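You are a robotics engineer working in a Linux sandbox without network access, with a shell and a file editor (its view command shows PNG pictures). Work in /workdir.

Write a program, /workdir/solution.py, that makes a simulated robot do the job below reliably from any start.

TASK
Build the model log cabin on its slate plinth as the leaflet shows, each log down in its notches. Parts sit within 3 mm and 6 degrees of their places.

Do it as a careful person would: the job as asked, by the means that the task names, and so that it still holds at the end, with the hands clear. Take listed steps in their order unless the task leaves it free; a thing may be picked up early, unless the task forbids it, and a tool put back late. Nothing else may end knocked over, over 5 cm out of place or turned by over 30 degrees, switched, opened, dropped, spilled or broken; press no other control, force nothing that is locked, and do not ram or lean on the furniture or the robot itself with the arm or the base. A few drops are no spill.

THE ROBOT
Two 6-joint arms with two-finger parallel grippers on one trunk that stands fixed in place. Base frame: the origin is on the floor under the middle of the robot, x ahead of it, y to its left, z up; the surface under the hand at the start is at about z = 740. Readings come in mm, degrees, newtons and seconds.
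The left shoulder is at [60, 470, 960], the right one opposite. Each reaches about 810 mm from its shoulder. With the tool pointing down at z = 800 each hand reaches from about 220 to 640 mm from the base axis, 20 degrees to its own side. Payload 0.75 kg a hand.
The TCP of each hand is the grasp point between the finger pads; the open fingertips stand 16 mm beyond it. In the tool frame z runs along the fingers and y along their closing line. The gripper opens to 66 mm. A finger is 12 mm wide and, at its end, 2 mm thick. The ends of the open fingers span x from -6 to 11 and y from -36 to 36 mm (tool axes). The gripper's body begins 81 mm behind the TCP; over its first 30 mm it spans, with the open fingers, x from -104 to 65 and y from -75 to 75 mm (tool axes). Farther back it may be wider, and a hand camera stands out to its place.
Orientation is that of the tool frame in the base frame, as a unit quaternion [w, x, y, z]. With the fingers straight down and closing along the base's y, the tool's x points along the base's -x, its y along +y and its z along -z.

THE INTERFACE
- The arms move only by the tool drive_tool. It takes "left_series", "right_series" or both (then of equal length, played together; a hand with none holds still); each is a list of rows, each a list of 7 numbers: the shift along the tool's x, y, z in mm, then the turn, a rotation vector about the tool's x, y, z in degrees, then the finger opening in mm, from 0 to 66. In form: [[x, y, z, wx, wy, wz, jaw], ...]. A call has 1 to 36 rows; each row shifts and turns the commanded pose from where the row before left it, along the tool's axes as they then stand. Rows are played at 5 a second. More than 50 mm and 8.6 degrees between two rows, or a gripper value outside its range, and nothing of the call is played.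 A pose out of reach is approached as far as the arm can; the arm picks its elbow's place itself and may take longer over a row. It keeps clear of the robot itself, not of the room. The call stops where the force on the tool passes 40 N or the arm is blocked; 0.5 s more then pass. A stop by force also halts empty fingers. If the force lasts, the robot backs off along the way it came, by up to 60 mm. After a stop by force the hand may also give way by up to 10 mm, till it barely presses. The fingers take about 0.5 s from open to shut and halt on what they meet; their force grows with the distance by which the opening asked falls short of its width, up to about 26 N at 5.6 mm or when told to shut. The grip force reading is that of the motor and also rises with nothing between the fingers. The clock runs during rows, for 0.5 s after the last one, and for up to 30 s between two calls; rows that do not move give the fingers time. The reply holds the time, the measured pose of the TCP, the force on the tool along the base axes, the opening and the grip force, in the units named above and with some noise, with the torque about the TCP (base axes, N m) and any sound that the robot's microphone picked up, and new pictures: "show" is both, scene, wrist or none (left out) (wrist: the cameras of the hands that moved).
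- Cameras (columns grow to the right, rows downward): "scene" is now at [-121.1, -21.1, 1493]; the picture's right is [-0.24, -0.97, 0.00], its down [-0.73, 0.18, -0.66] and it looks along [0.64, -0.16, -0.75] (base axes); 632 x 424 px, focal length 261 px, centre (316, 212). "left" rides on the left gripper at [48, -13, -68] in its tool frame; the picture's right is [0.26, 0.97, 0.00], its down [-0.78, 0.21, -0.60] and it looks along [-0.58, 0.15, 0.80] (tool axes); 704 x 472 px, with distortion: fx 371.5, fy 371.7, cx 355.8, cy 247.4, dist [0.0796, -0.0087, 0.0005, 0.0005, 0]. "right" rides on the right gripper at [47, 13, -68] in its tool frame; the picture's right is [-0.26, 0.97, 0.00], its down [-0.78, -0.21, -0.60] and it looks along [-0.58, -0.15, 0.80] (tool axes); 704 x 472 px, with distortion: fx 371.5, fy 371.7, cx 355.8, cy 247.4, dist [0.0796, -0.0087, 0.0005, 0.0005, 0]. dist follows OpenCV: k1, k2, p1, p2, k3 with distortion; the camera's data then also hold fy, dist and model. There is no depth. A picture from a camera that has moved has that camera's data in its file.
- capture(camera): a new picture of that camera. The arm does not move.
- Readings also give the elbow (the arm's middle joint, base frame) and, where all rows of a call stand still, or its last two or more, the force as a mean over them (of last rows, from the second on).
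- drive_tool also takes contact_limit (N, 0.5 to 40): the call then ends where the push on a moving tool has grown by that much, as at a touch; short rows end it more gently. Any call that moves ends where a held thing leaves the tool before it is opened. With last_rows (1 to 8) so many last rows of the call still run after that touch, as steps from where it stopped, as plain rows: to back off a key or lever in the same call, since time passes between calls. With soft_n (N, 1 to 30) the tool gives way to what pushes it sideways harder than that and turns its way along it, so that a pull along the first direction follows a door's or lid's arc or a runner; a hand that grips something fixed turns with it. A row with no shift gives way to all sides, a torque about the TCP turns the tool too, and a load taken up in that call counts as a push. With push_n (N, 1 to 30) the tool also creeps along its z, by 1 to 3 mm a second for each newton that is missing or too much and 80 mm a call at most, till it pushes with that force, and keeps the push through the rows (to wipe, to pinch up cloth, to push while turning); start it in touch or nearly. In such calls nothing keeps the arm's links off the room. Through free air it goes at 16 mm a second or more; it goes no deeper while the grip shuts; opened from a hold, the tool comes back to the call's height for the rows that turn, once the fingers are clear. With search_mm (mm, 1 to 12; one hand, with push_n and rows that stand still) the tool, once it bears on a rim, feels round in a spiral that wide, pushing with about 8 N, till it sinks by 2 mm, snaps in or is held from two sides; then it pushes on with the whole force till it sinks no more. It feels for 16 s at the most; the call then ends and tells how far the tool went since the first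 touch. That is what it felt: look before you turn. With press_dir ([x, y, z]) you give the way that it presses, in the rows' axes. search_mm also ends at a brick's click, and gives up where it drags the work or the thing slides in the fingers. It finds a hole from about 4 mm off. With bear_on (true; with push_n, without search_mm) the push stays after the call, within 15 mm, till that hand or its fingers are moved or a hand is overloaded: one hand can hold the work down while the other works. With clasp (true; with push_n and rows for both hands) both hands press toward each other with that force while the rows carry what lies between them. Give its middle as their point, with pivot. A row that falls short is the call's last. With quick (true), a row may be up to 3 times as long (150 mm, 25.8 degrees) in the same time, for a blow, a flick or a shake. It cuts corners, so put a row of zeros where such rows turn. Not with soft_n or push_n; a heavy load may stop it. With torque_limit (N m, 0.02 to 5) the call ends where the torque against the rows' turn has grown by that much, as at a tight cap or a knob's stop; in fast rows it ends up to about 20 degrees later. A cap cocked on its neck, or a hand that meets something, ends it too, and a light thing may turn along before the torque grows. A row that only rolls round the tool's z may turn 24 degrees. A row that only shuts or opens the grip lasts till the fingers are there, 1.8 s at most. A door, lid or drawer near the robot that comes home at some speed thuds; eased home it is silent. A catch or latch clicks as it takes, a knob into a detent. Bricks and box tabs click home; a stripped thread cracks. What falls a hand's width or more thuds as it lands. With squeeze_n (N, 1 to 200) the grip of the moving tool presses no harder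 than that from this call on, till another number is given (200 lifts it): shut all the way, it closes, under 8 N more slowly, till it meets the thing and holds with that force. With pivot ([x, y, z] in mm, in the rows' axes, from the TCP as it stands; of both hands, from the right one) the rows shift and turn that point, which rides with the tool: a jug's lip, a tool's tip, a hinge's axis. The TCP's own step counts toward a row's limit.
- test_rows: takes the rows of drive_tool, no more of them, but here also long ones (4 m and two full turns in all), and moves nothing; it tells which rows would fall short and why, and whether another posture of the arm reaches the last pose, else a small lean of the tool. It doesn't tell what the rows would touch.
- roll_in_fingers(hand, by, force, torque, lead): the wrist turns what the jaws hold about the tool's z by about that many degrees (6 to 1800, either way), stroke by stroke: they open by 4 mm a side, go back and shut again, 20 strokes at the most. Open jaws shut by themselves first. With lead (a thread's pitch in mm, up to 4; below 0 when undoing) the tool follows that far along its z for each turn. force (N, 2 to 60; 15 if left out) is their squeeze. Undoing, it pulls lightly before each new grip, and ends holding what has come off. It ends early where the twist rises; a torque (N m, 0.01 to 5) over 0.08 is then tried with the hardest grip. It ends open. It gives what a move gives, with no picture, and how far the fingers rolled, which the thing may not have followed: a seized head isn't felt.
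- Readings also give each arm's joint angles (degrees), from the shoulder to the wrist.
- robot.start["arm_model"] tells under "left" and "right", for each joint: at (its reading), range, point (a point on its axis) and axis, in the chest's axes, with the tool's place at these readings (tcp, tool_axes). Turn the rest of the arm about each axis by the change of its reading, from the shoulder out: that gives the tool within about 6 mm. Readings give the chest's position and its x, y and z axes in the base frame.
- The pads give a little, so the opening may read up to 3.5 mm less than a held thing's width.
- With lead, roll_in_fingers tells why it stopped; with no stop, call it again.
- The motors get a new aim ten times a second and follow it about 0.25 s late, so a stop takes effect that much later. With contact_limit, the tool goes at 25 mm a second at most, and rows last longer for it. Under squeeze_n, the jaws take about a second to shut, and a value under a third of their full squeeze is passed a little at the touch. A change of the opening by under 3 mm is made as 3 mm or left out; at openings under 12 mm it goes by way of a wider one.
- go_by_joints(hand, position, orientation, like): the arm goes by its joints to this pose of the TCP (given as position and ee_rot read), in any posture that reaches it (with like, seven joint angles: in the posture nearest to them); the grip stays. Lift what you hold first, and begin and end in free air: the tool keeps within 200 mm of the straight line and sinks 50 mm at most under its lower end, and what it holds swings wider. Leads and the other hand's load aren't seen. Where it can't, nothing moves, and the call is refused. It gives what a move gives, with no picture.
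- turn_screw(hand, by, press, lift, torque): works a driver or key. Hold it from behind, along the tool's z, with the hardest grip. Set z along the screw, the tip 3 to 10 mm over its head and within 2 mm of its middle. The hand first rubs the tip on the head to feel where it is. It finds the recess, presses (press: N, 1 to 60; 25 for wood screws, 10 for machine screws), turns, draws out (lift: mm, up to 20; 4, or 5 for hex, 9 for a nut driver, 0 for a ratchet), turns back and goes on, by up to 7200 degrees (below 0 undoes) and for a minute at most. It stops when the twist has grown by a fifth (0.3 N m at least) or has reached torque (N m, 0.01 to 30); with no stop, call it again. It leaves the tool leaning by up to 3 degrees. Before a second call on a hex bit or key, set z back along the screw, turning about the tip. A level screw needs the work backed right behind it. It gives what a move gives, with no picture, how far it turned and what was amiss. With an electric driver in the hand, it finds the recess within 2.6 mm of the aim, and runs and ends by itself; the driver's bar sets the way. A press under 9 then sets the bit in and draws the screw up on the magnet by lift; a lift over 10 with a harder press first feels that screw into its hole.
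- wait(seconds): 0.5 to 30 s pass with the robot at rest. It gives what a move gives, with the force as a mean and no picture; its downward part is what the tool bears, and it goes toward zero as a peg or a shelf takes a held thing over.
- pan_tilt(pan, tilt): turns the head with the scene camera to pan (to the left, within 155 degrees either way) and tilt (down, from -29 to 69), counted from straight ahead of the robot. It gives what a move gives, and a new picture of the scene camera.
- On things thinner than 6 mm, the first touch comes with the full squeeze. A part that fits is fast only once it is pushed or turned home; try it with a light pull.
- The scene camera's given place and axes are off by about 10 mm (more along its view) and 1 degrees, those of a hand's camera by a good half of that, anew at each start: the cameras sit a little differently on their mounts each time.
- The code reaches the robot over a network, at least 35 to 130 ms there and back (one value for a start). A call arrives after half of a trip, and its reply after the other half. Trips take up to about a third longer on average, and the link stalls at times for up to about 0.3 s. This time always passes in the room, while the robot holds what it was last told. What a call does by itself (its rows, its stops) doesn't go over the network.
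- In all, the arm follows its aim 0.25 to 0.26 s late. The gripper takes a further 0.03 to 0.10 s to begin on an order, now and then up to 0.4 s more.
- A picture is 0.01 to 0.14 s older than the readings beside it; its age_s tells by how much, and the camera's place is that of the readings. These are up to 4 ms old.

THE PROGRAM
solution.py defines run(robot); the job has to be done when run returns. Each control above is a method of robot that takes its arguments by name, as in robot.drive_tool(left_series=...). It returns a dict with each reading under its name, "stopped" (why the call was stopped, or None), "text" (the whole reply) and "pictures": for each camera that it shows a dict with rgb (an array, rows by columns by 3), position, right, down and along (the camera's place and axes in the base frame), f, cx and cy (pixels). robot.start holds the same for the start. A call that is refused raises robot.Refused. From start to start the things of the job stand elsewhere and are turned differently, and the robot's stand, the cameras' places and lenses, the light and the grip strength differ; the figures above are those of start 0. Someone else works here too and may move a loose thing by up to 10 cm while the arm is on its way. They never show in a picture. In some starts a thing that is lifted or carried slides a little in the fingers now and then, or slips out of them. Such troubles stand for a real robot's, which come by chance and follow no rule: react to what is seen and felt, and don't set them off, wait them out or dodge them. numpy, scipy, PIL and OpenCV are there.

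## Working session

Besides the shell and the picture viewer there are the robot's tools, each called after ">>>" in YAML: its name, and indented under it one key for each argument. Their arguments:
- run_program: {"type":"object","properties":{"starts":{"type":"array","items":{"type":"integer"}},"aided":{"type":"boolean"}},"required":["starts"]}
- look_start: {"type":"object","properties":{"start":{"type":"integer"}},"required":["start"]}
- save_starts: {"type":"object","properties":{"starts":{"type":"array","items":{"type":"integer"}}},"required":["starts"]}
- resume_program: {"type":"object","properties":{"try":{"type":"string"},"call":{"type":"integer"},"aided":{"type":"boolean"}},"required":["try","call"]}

Start 0 reads:
time: 0.0
left_position: [329.6, 128.8, 980.6]
left_ee_rot: [-0.007, 0.002, 1.0, 0.009]
left_wrist_force: [-0.5, 0.5, 1.0]
left_ft_torque: [0.01, 0.02, 0.0]
left_finger_gap: 65.9
left_grip_force: 0.0
left_joint angles: [51.7, 16.7, 0.0, 82.8, 0.0, 81.8, 51.5]
left_elbow: [149.0, 358.1, 1230.0]
right_position: [405.7, -212.0, 986.0]
right_ee_rot: [-0.008, -0.002, 1.0, -0.006]
right_wrist_force: [-0.5, 0.2, -0.6]
right_ft_torque: [0.03, 0.02, -0.02]
right_finger_gap: 65.9
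right_grip_force: 0.1
right_joint angles: [36.7, 15.9, 0.0, 83.0, 0.0, 82.3, 36.5]
right_elbow: [172.2, -387.0, 1232.0]
chest position: [-0.1, -0.1, 960.0]
chest axes: [[1.0, -0.0002, 0.0], [0.0002, 1.0, 0.0], [0.0, 0.0, 1.0]]
head pan, tilt: [-13.8, 48.4]
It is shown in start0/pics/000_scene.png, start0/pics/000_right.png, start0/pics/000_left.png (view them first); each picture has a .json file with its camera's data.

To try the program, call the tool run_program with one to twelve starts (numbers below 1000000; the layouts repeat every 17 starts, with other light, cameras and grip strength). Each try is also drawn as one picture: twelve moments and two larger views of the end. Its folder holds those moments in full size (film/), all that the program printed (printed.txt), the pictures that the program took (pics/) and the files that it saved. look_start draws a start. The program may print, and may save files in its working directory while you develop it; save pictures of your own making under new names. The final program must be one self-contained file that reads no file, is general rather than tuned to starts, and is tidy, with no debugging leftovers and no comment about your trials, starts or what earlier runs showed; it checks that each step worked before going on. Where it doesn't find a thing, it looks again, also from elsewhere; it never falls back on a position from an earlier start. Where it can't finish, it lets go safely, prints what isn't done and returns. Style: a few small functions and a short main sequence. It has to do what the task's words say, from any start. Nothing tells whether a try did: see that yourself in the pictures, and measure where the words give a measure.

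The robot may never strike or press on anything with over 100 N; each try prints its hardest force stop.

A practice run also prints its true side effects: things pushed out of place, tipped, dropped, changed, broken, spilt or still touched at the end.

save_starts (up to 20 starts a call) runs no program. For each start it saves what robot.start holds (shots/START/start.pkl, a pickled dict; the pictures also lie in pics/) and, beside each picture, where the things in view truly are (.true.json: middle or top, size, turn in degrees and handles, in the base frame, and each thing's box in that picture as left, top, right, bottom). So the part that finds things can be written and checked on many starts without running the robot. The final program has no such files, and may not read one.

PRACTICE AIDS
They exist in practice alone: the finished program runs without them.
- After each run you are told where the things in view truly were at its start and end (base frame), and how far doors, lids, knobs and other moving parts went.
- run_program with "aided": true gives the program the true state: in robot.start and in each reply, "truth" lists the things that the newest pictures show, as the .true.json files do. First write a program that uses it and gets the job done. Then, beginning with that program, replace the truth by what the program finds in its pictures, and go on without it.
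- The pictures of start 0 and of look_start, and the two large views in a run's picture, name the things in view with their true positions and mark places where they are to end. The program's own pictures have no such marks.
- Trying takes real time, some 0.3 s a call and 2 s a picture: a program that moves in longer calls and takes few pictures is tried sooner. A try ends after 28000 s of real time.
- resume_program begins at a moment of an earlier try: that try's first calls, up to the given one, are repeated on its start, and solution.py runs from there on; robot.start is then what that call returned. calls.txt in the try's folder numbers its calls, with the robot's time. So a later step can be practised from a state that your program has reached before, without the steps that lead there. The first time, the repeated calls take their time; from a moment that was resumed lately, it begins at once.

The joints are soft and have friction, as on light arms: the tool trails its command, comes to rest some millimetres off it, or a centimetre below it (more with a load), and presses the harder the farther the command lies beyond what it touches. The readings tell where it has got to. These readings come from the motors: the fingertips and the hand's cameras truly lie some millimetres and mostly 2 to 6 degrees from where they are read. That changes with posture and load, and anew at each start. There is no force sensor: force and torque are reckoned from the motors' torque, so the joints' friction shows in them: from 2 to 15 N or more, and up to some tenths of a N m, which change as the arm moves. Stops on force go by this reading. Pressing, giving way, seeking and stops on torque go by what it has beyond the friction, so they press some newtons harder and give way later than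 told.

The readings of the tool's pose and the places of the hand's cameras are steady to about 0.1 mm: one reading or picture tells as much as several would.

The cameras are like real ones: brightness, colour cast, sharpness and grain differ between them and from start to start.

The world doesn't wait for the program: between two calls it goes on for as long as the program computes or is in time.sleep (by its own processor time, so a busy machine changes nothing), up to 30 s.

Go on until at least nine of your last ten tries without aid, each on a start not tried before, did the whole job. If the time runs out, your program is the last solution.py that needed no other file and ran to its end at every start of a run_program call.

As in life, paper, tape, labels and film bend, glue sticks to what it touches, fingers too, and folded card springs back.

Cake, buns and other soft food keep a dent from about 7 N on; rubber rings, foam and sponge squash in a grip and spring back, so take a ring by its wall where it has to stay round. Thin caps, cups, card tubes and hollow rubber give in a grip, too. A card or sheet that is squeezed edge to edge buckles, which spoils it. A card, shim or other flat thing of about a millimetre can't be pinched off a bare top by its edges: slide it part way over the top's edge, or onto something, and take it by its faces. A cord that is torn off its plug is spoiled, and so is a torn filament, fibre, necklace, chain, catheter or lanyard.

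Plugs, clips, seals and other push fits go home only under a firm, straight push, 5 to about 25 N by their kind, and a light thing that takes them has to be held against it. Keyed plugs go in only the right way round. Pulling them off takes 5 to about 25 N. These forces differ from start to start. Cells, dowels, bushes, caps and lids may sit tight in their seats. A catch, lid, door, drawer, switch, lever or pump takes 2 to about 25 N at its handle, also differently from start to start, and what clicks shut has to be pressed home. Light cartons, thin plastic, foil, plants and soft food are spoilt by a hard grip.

```bash
cd /workdir && ls -laR . | head -50 && cat start0/pics/*.json; nproc; free -g; python3 -c "import sys,cv2,numpy,scipy;print(sys.version,cv2.__version__,numpy.__version__,scipy.__version__)"
```

```text
.:
total 16
drwxr-xr-x  4 agent agent 4096 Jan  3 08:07 .
drwxr-xr-x 22 root  root  4096 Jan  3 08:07 ..
drwxr-xr-x  2 agent agent 4096 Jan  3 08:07 pics
drwxr-xr-x  3 agent agent 4096 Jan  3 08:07 start0

./pics:
total 8
drwxr-xr-x 2 agent agent 4096 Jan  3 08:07 .
drwxr-xr-x 4 agent agent 4096 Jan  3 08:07 ..

./start0:
total 12
drwxr-xr-x 3 agent agent 4096 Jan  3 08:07 .
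drwxr-xr-x 4 agent agent 4096 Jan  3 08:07 ..
drwxr-xr-x 2 agent agent 4096 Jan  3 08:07 pics

./start0/pics:
total 1292
drwxr-xr-x 2 agent agent   4096 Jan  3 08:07 .
drwxr-xr-x 3 agent agent   4096 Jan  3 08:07 ..
-rw-r--r-- 1 agent agent    274 Jan  1  1970 000_left.json
-rw-r--r-- 1 agent agent 383584 Jan  1  1970 000_left.png
-rw-r--r-- 1 agent agent    276 Jan  1  1970 000_right.json
-rw-r--r-- 1 agent agent 469017 Jan  1  1970 000_right.png
-rw-r--r-- 1 agent agent    197 Jan  1  1970 000_scene.json
-rw-r--r-- 1 agent agent 444340 Jan  1  1970 000_scene.png
{"position": [282.8, 114.8, 1049.2], "right": [-0.2529, 0.9673, 0.0217], "down": [0.7843, 0.1918, 0.5899], "along": [0.5664, 0.1662, -0.8072], "f": 371.5, "cx": 355.8, "cy": 247.4, "fy": 371.7, "dist": [0.0796, -0.0087, 0.0005, 0.0005, 0], "model": "radial", "age_s": 0.107}{"position": [358.2, -198.1, 1055.3], "right": [0.2534, 0.9673, -0.0156], "down": [0.786, -0.1965, 0.5862], "along": [0.5639, -0.1608, -0.8101], "f": 371.5, "cx": 355.8, "cy": 247.4, "fy": 371.7, "dist": [0.0796, -0.0087, 0.0005, 0.0005, 0], "model": "radial", "age_s": 0.116}{"position": [-121.1, -21.1, 1493.0], "right": [-0.2388, -0.9711, 0.0], "down": [-0.7263, 0.1786, -0.6638], "along": [0.6446, -0.1585, -0.748], "f": 260.7, "cx": 316.0, "cy": 212.0, "age_s": 0.123}2
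               total        used        free      shared  buff/cache   available
Mem:               3           0           3           0           0           3
Swap:              0           0           0
3.13.15 (main, Aug  5 2026, 12:25:43) [GCC 15.3.0] 4.12.0 2.3.5 1.16.1
```

View /workdir/start0/pics/000_scene.png

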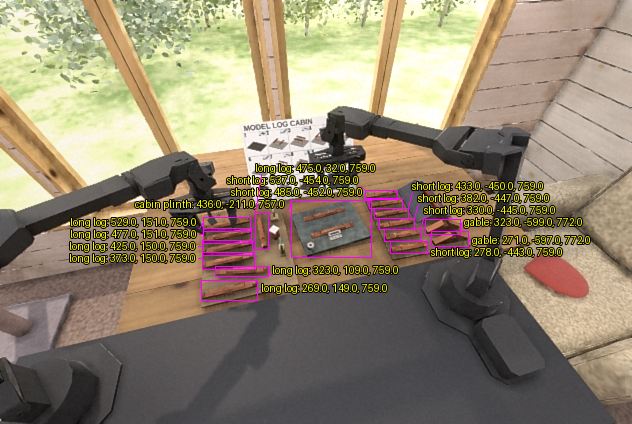

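View /workdir/start0/pics/000_right.png

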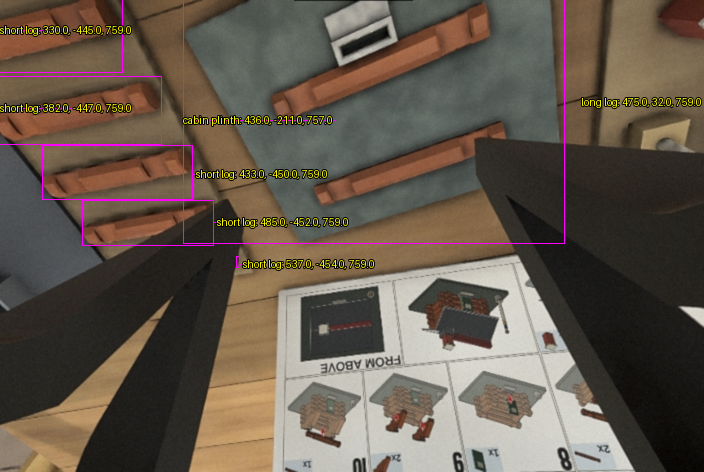

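View /workdir/start0/pics/000_left.png

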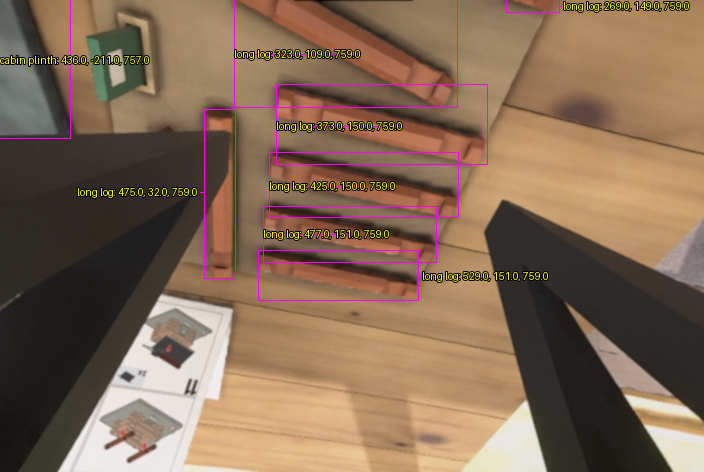

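>>> save_starts:
  starts: [0,1,2,3,4,5,6,7,8,9,10,11,12,13,14,15,16]

```text
shots/0: start.pkl, pics/000_scene.true.json, pics/000_right.true.json, pics/000_left.true.json
shots/1: start.pkl, pics/000_scene.true.json, pics/000_right.true.json, pics/000_left.true.json
shots/2: start.pkl, pics/000_scene.true.json, pics/000_right.true.json, pics/000_left.true.json
shots/3: start.pkl, pics/000_scene.true.json, pics/000_right.true.json, pics/000_left.true.json
shots/4: start.pkl, pics/000_scene.true.json, pics/000_right.true.json, pics/000_left.true.json
shots/5: start.pkl, pics/000_scene.true.json, pics/000_right.true.json, pics/000_left.true.json
shots/6: start.pkl, pics/000_scene.true.json, pics/000_right.true.json, pics/000_left.true.json
shots/7: start.pkl, pics/000_scene.true.json, pics/000_right.true.json, pics/000_left.true.json
shots/8: start.pkl, pics/000_scene.true.json, pics/000_right.true.json, pics/000_left.true.json
shots/9: start.pkl, pics/000_scene.true.json, pics/000_right.true.json, pics/000_left.true.json
shots/10: start.pkl, pics/000_scene.true.json, pics/000_right.true.json, pics/000_left.true.json
shots/11: start.pkl, pics/000_scene.true.json, pics/000_right.true.json, pics/000_left.true.json
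shots/12: start.pkl, pics/000_scene.true.json, pics/000_right.true.json, pics/000_left.true.json
shots/13: start.pkl, pics/000_scene.true.json, pics/000_right.true.json, pics/000_left.true.json
shots/14: start.pkl, pics/000_scene.true.json, pics/000_right.true.json, pics/000_left.true.json
shots/15: start.pkl, pics/000_scene.true.json, pics/000_right.true.json, pics/000_left.true.json
shots/16: start.pkl, pics/000_scene.true.json, pics/000_right.true.json, pics/000_left.true.json
```

>>> look_start:
  start: 1

```text
time: 0.0
left_position: [330.2, 126.3, 1026.1]
left_ee_rot: [-0.007, 0.003, 1.0, 0.009]
left_wrist_force: [0.0, 0.3, 0.1]
left_ft_torque: [0.01, 0.02, -0.01]
left_finger_gap: 66.0
left_grip_force: 0.1
left_joint angles: [51.8, 16.4, 0.0, 74.6, 0.1, 90.4, 51.5]
left_elbow: [147.8, 357.9, 1230.8]
right_position: [399.0, -206.5, 981.1]
right_ee_rot: [-0.008, -0.002, 1.0, -0.007]
right_wrist_force: [0.1, -1.5, -0.1]
right_ft_torque: [0.02, 0.0, -0.02]
right_finger_gap: 66.0
right_grip_force: 0.0
right_joint angles: [37.9, 15.7, 0.0, 84.2, -0.1, 81.3, 37.6]
right_elbow: [169.0, -385.2, 1233.0]
chest position: [-0.1, 0.1, 959.9]
chest axes: [[1.0, 0.0, 0.0], [0.0, 1.0, 0.0], [0.0, 0.0, 1.0]]
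head pan, tilt: [-5.2, 52.0]
pictures: runs/002_start1/pics/000_scene.png, runs/002_start1/pics/000_right.png, runs/002_start1/pics/000_left.png
```

```bash
cd /workdir && cat shots/0/pics/000_scene.true.json; echo; python3 -c "
import pickle
d=pickle.load(open('shots/0/start.pkl','rb'))
for k,v in d.items():
    if k=='pictures':
        for c,p in v.items(): print(c,{a:(b if a!='rgb' else b.shape) for a,b in p.items()})
    else: print(k,repr(v))
"; ls shots/0/pics
```

```text
{"time_s": 0.0, "things": [{"name": "cabin plinth", "centre": [436.0, -211.0, 757.0], "size": [240.0, 190.0, 35.0], "yaw": -85.0, "tilt": 0, "foot_top_z": [740.0, 775.0], "box": [291, 200, 371, 257]}, {"name": "short log", "centre": [278.0, -443.0, 759.0], "size": [125.0, 20.0, 19.0], "yaw": -92.0, "tilt": 0, "foot_top_z": [749.0, 768.0], "box": [390, 241, 427, 253]}, {"name": "long log", "centre": [269.0, 149.0, 759.0], "size": [160.0, 20.0, 19.0], "yaw": -89.0, "tilt": 0, "foot_top_z": [749.0, 768.0], "box": [201, 280, 257, 300]}, {"name": "short log", "centre": [330.0, -445.0, 759.0], "size": [125.0, 20.0, 19.0], "yaw": -92.0, "tilt": 0, "foot_top_z": [749.0, 768.0], "box": [384, 229, 420, 241]}, {"name": "long log", "centre": [323.0, 109.0, 759.0], "size": [160.0, 20.0, 19.0], "yaw": 80.0, "tilt": 0, "foot_top_z": [749.0, 768.0], "box": [215, 266, 268, 276]}, {"name": "short log", "centre": [382.0, -447.0, 759.0], "size": [125.0, 20.0, 19.0], "yaw": -92.0, "tilt": 0, "foot_top_z": [749.0, 768.0], "box": [379, 218, 414, 229]}, {"name": "long log", "centre": [373.0, 150.0, 759.0], "size": [160.0, 20.0, 19.0], "yaw": -89.0, "tilt": 0, "foot_top_z": [749.0, 768.0], "box": [202, 252, 254, 269]}, {"name": "short log", "centre": [433.0, -450.0, 759.0], "size": [125.0, 20.0, 19.0], "yaw": -92.0, "tilt":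 0, "foot_top_z": [749.0, 768.0], "box": [374, 208, 408, 218]}, {"name": "long log", "centre": [425.0, 150.0, 759.0], "size": [160.0, 20.0, 19.0], "yaw": -89.0, "tilt": 0, "foot_top_z": [749.0, 768.0], "box": [202, 240, 252, 255]}, {"name": "short log", "centre": [485.0, -452.0, 759.0], "size": [125.0, 20.0, 19.0], "yaw": -92.0, "tilt": 0, "foot_top_z": [749.0, 768.0], "box": [369, 198, 402, 208]}, {"name": "long log", "centre": [477.0, 151.0, 759.0], "size": [160.0, 20.0, 19.0], "yaw": -89.0, "tilt": 0, "foot_top_z": [749.0, 768.0], "box": [203, 228, 251, 243]}, {"name": "short log", "centre": [537.0, -454.0, 759.0], "size": [125.0, 20.0, 19.0], "yaw": -92.0, "tilt": 0, "foot_top_z": [749.0, 768.0], "box": [365, 190, 397, 199]}, {"name": "long log", "centre": [529.0, 151.0, 759.0], "size": [160.0, 20.0, 19.0], "yaw": -89.0, "tilt": 0, "foot_top_z": [749.0, 768.0], "box": [203, 217, 250, 231]}, {"name": "gable", "centre": [271.0, -597.0, 772.0], "size": [125.0, 19.0, 45.0], "yaw": -92.0, "tilt": 0, "foot_top_z": [749.0, 794.0], "box": [431, 231, 468, 246]}, {"name": "gable", "centre": [323.0, -599.0, 772.0], "size": [125.0, 19.0, 45.0], "yaw": -92.0, "tilt": 0, "foot_top_z": [749.0, 794.0], "box": [425, 219, 460, 234]}, {"name": "long log", "centre": [475.0, 32.0, 759.0], "size": [160.0, 20.0, 19.0], "yaw": -177.0, "tilt": 0, "foot_top_z": [749.0, 768.0], "box": [255, 212, 268, 249]}]}
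stopped None
text 'time: 0.0\nleft_position: [329.6, 128.8, 980.6]\nleft_ee_rot: [-0.007, 0.002, 1.0, 0.009]\nleft_wrist_force: [-0.5, 0.5, 1.0]\nleft_ft_torque: [0.01, 0.02, 0.0]\nleft_finger_gap: 65.9\nleft_grip_force: 0.0\nleft_joint angles: [51.7, 16.7, 0.0, 82.8, 0.0, 81.8, 51.5]\nleft_elbow: [149.0, 358.1, 1230.0]\nright_position: [405.7, -212.0, 986.0]\nright_ee_rot: [-0.008, -0.002, 1.0, -0.006]\nright_wrist_force: [-0.5, 0.2, -0.6]\nright_ft_torque: [0.03, 0.02, -0.02]\nright_finger_gap: 65.9\nright_grip_force: 0.1\nright_joint angles: [36.7, 15.9, 0.0, 83.0, 0.0, 82.3, 36.5]\nright_elbow: [172.2, -387.0, 1232.0]\nchest position: [-0.1, -0.1, 960.0]\nchest axes: [[1.0, -0.0002, 0.0], [0.0002, 1.0, 0.0], [0.0, 0.0, 1.0]]\nhead pan, tilt: [-13.8, 48.4]'
time 0.0
left_position [329.6, 128.8, 980.6]
left_ee_rot [-0.007, 0.002, 1.0, 0.009]
left_wrist_force [-0.5, 0.5, 1.0]
left_ft_torque [0.01, 0.02, 0.0]
left_finger_gap 65.9
left_grip_force 0.0
left_joint angles [51.7, 16.7, 0.0, 82.8, 0.0, 81.8, 51.5]
left_elbow [149.0, 358.1, 1230.0]
right_position [405.7, -212.0, 986.0]
right_ee_rot [-0.008, -0.002, 1.0, -0.006]
right_wrist_force [-0.5, 0.2, -0.6]
right_ft_torque [0.03, 0.02, -0.02]
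right_finger_gap 65.9
right_grip_force 0.1
right_joint angles [36.7, 15.9, 0.0, 83.0, 0.0, 82.3, 36.5]
right_elbow [172.2, -387.0, 1232.0]
chest position [-0.1, -0.1, 960.0]
chest axes [[1.0, -0.0002, 0.0], [0.0002, 1.0, 0.0], [0.0, 0.0, 1.0]]
head pan, tilt [-13.8, 48.4]
scene {'position': array([-121.1,  -21.1, 1493. ]), 'right': array([-0.2388, -0.9711,  0.    ]), 'down': array([-0.7263,  0.1786, -0.6638]), 'along': array([ 0.6446, -0.1585, -0.748 ]), 'f': 260.7, 'cx': 316.0, 'cy': 212.0, 'age_s': 0.123, 'rgb': (424, 632, 3)}
right {'position': array([ 358.2, -198.1, 1055.3]), 'right': array([ 0.2534,  0.9673, -0.0156]), 'down': array([ 0.786 , -0.1965,  0.5862]), 'along': array([ 0.5639, -0.1608, -0.8101]), 'f': 371.5, 'cx': 355.8, 'cy': 247.4, 'fy': 371.7, 'dist': array([ 0.0796, -0.0087,  0.0005,  0.0005,  0.    ]), 'model': 'radial', 'age_s': 0.116, 'rgb': (472, 704, 3)}
left {'position': array([ 282.8,  114.8, 1049.2]), 'right': array([-0.2529,  0.9673,  0.0217]), 'down': array([0.7843, 0.1918, 0.5899]), 'along': array([ 0.5664,  0.1662, -0.8072]), 'f': 371.5, 'cx': 355.8, 'cy': 247.4, 'fy': 371.7, 'dist': array([ 0.0796, -0.0087,  0.0005,  0.0005,  0.    ]), 'model': 'radial', 'age_s': 0.107, 'rgb': (472, 704, 3)}
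arm_model {'left': {'at': [51.68, 16.72, 0.0, 82.82, 0.01, 81.79, 51.47], 'range': [[-175.0, 175.0], [-104.0, 70.0], [0.0, 0.0], [2.0, 178.0], [-175.0, 175.0], [-105.0, 126.0], [-175.0, 175.0]], 'point': [[60.0, 470.0, -48.0], [60.0, 470.0, 0.0], [60.0, 470.0, 0.0], [148.9, 357.6, 270.2], [271.1, 202.8, 237.1], [332.3, 125.4, 220.5], [330.8, 127.3, 115.8]], 'axis': [[0.0, 0.0, -1.0], [0.7846, 0.62, 0.0], [0.0, 0.0, 0.0], [0.7846, 0.62, 0.0], [-0.6114, 0.7738, 0.1656], [0.7846, 0.62, -0.0001], [0.0144, -0.0181, 0.9997]], 'slides': [False, False, False, False, False, False, False], 'tcp': [329.5, 129.0, 20.8], 'tool_axes': [[-0.9999, 0.0028, 0.0137], [0.0031, 0.9998, 0.018], [-0.0136, 0.0181, -0.9997]]}, 'right': {'at': [36.74, 15.89, 0.0, 83.03, 0.0, 82.31, 36.53], 'range': [[-175.0, 175.0], [-104.0, 70.0], [0.0, 0.0], [2.0, 178.0], [-175.0, 175.0], [-105.0, 126.0], [-175.0, 175.0]], 'point': [[60.0, -470.0, -48.1], [60.0, -470.0, 0.0], [60.0, -470.0, 0.0], [171.7, -386.6, 272.2], [330.0, -268.4, 241.2], [409.2, -209.3, 225.7], [407.4, -210.7, 121.0]], 'axis': [[0.0, 0.0, 1.0], [-0.5982, 0.8014, 0.0], [0.0, 0.0, 0.0], [-0.5982, 0.8014, 0.0], [0.7917, 0.5909, -0.1551], [-0.5982, 0.8014, 0.0], [-0.0171, -0.0128, -0.9998]], 'slides': [False, False, False, False, False, False, False], 'tcp': [405.9, -211.9, 26.0], 'tool_axes': [[-0.9999, -0.0028, 0.0164], [-0.003, 0.9999, -0.0128], [-0.0164, -0.0128, -0.9998]]}}
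000_left.json
000_left.png
000_left.true.json
000_right.json
000_right.png
000_right.true.json
000_scene.json
000_scene.png
000_scene.true.json
```

View /workdir/runs/002_start1/pics/000_scene.png

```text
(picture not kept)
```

```bash
cd /workdir && mkdir -p dev && python3 -c "
import cv2,numpy as np,json
ims=[]
for s in range(17):
    im=cv2.imread(f'shots/{s}/pics/000_scene.png')
    t=json.load(open(f'shots/{s}/pics/000_scene.true.json'))['things']
    b=[x for x in t if x['name']=='cabin plinth'][0]['box']
    cx,cy=(b[0]+b[2])//2,(b[1]+b[3])//2
    im=cv2.copyMakeBorder(im,200,200,200,200,0)
    c=im[200+cy-130:200+cy+90,200+cx-170:200+cx+190]
    c=cv2.resize(c,None,fx=2.5,fy=2.5,interpolation=cv2.INTER_CUBIC)
    cv2.putText(c,str(s),(10,30),0,1,(0,0,255),2)
    ims.append(c)
    print(s,[(x['name'][:5],[int(v) for v in x['centre']],x['yaw']) for x in t if x['name'] in('cabin plinth','gable')], {n:sum(x['name']==n for x in t) for n in set(x['name'] for x in t)})
ims.append(ims[0]*0)
for k in range(3):
    cv2.imwrite(f'dev/m{k}.png',np.vstack([np.hstack(ims[6*k+2*i:6*k+2*i+2]) for i in range(3)]))
"
```

```text
0 [('cabin', [436, -211, 757], -85.0), ('gable', [271, -597, 772], -92.0), ('gable', [323, -599, 772], -92.0)] {'short log': 6, 'long log': 7, 'gable': 2, 'cabin plinth': 1}
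1 [('cabin', [416, -189, 757], -5.0), ('gable', [276, -612, 772], -88.0), ('gable', [327, -610, 772], -88.0)] {'short log': 6, 'long log': 7, 'gable': 2, 'cabin plinth': 1}
2 [('cabin', [451, -311, 757], 174.0), ('gable', [320, -702, 772], -93.0), ('gable', [372, -705, 772], -93.0)] {'short log': 6, 'long log': 7, 'gable': 2, 'cabin plinth': 1}
3 [('cabin', [379, -323, 757], -91.0), ('gable', [222, -709, 772], -92.0), ('gable', [274, -710, 772], -92.0)] {'short log': 6, 'long log': 7, 'gable': 2, 'cabin plinth': 1}
4 [('cabin', [431, -220, 757], -89.0), ('gable', [280, -592, 772], -90.0), ('gable', [332, -592, 772], -90.0)] {'short log': 6, 'long log': 7, 'gable': 2, 'cabin plinth': 1}
5 [('cabin', [395, -306, 757], 96.0), ('gable', [231, -718, 772], -88.0), ('gable', [283, -716, 772], -88.0)] {'short log': 6, 'long log': 7, 'gable': 2, 'cabin plinth': 1}
6 [('cabin', [404, -131, 757], 86.0), ('gable', [280, -506, 772], -88.0), ('gable', [332, -504, 772], -88.0)] {'short log': 6, 'long log': 7, 'gable': 2, 'cabin plinth': 1}
7 [('cabin', [371, -173, 757], 4.0), ('gable', [230, -542, 772], -90.0), ('gable', [282, -542, 772], -90.0)] {'short log': 6, 'long log': 7, 'gable': 2, 'cabin plinth': 1}
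8 [('cabin', [415, -318, 757], -81.0), ('gable', [230, -692, 772], -90.0), ('gable', [311, -686, 772], 82.0)] {'short log': 6, 'long log': 7, 'gable': 2, 'cabin plinth': 1}
9 [('cabin', [401, -227, 757], -86.0), ('gable', [230, -592, 772], -90.0), ('gable', [282, -592, 772], -90.0)] {'short log': 6, 'long log': 7, 'gable': 2, 'cabin plinth': 1}
10 [('cabin', [462, -230, 757], -92.0), ('gable', [323, -599, 772], -91.0), ('gable', [375, -600, 772], -91.0)] {'short log': 6, 'long log': 7, 'gable': 2, 'cabin plinth': 1}
11 [('cabin', [409, -223, 757], -169.0), ('gable', [280, -592, 772], -90.0), ('gable', [332, -592, 772], -90.0)] {'short log': 6, 'long log': 7, 'gable': 2, 'cabin plinth': 1}
12 [('cabin', [473, -310, 757], -95.0), ('gable', [322, -689, 772], -91.0), ('gable', [374, -690, 772], -91.0)] {'short log': 6, 'long log': 7, 'gable': 2, 'cabin plinth': 1}
13 [('cabin', [398, -229, 757], -91.0), ('gable', [230, -592, 772], -90.0), ('gable', [282, -592, 772], -90.0)] {'short log': 6, 'long log': 7, 'gable': 2, 'cabin plinth': 1}
14 [('cabin', [427, -117, 757], -88.0), ('gable', [281, -509, 772], -86.0), ('gable', [333, -505, 772], -86.0)] {'short log': 6, 'long log': 7, 'gable': 2, 'cabin plinth': 1}
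15 [('cabin', [382, -184, 757], 6.0), ('gable', [280, -592, 772], -90.0), ('gable', [332, -592, 772], -90.0)] {'short log': 6, 'long log': 7, 'gable': 2, 'cabin plinth': 1}
16 [('cabin', [447, -215, 757], -97.0), ('gable', [269, -588, 772], -94.0), ('gable', [320, -591, 772], -94.0)] {'short log': 6, 'long log': 7, 'gable': 2, 'cabin plinth': 1}
```

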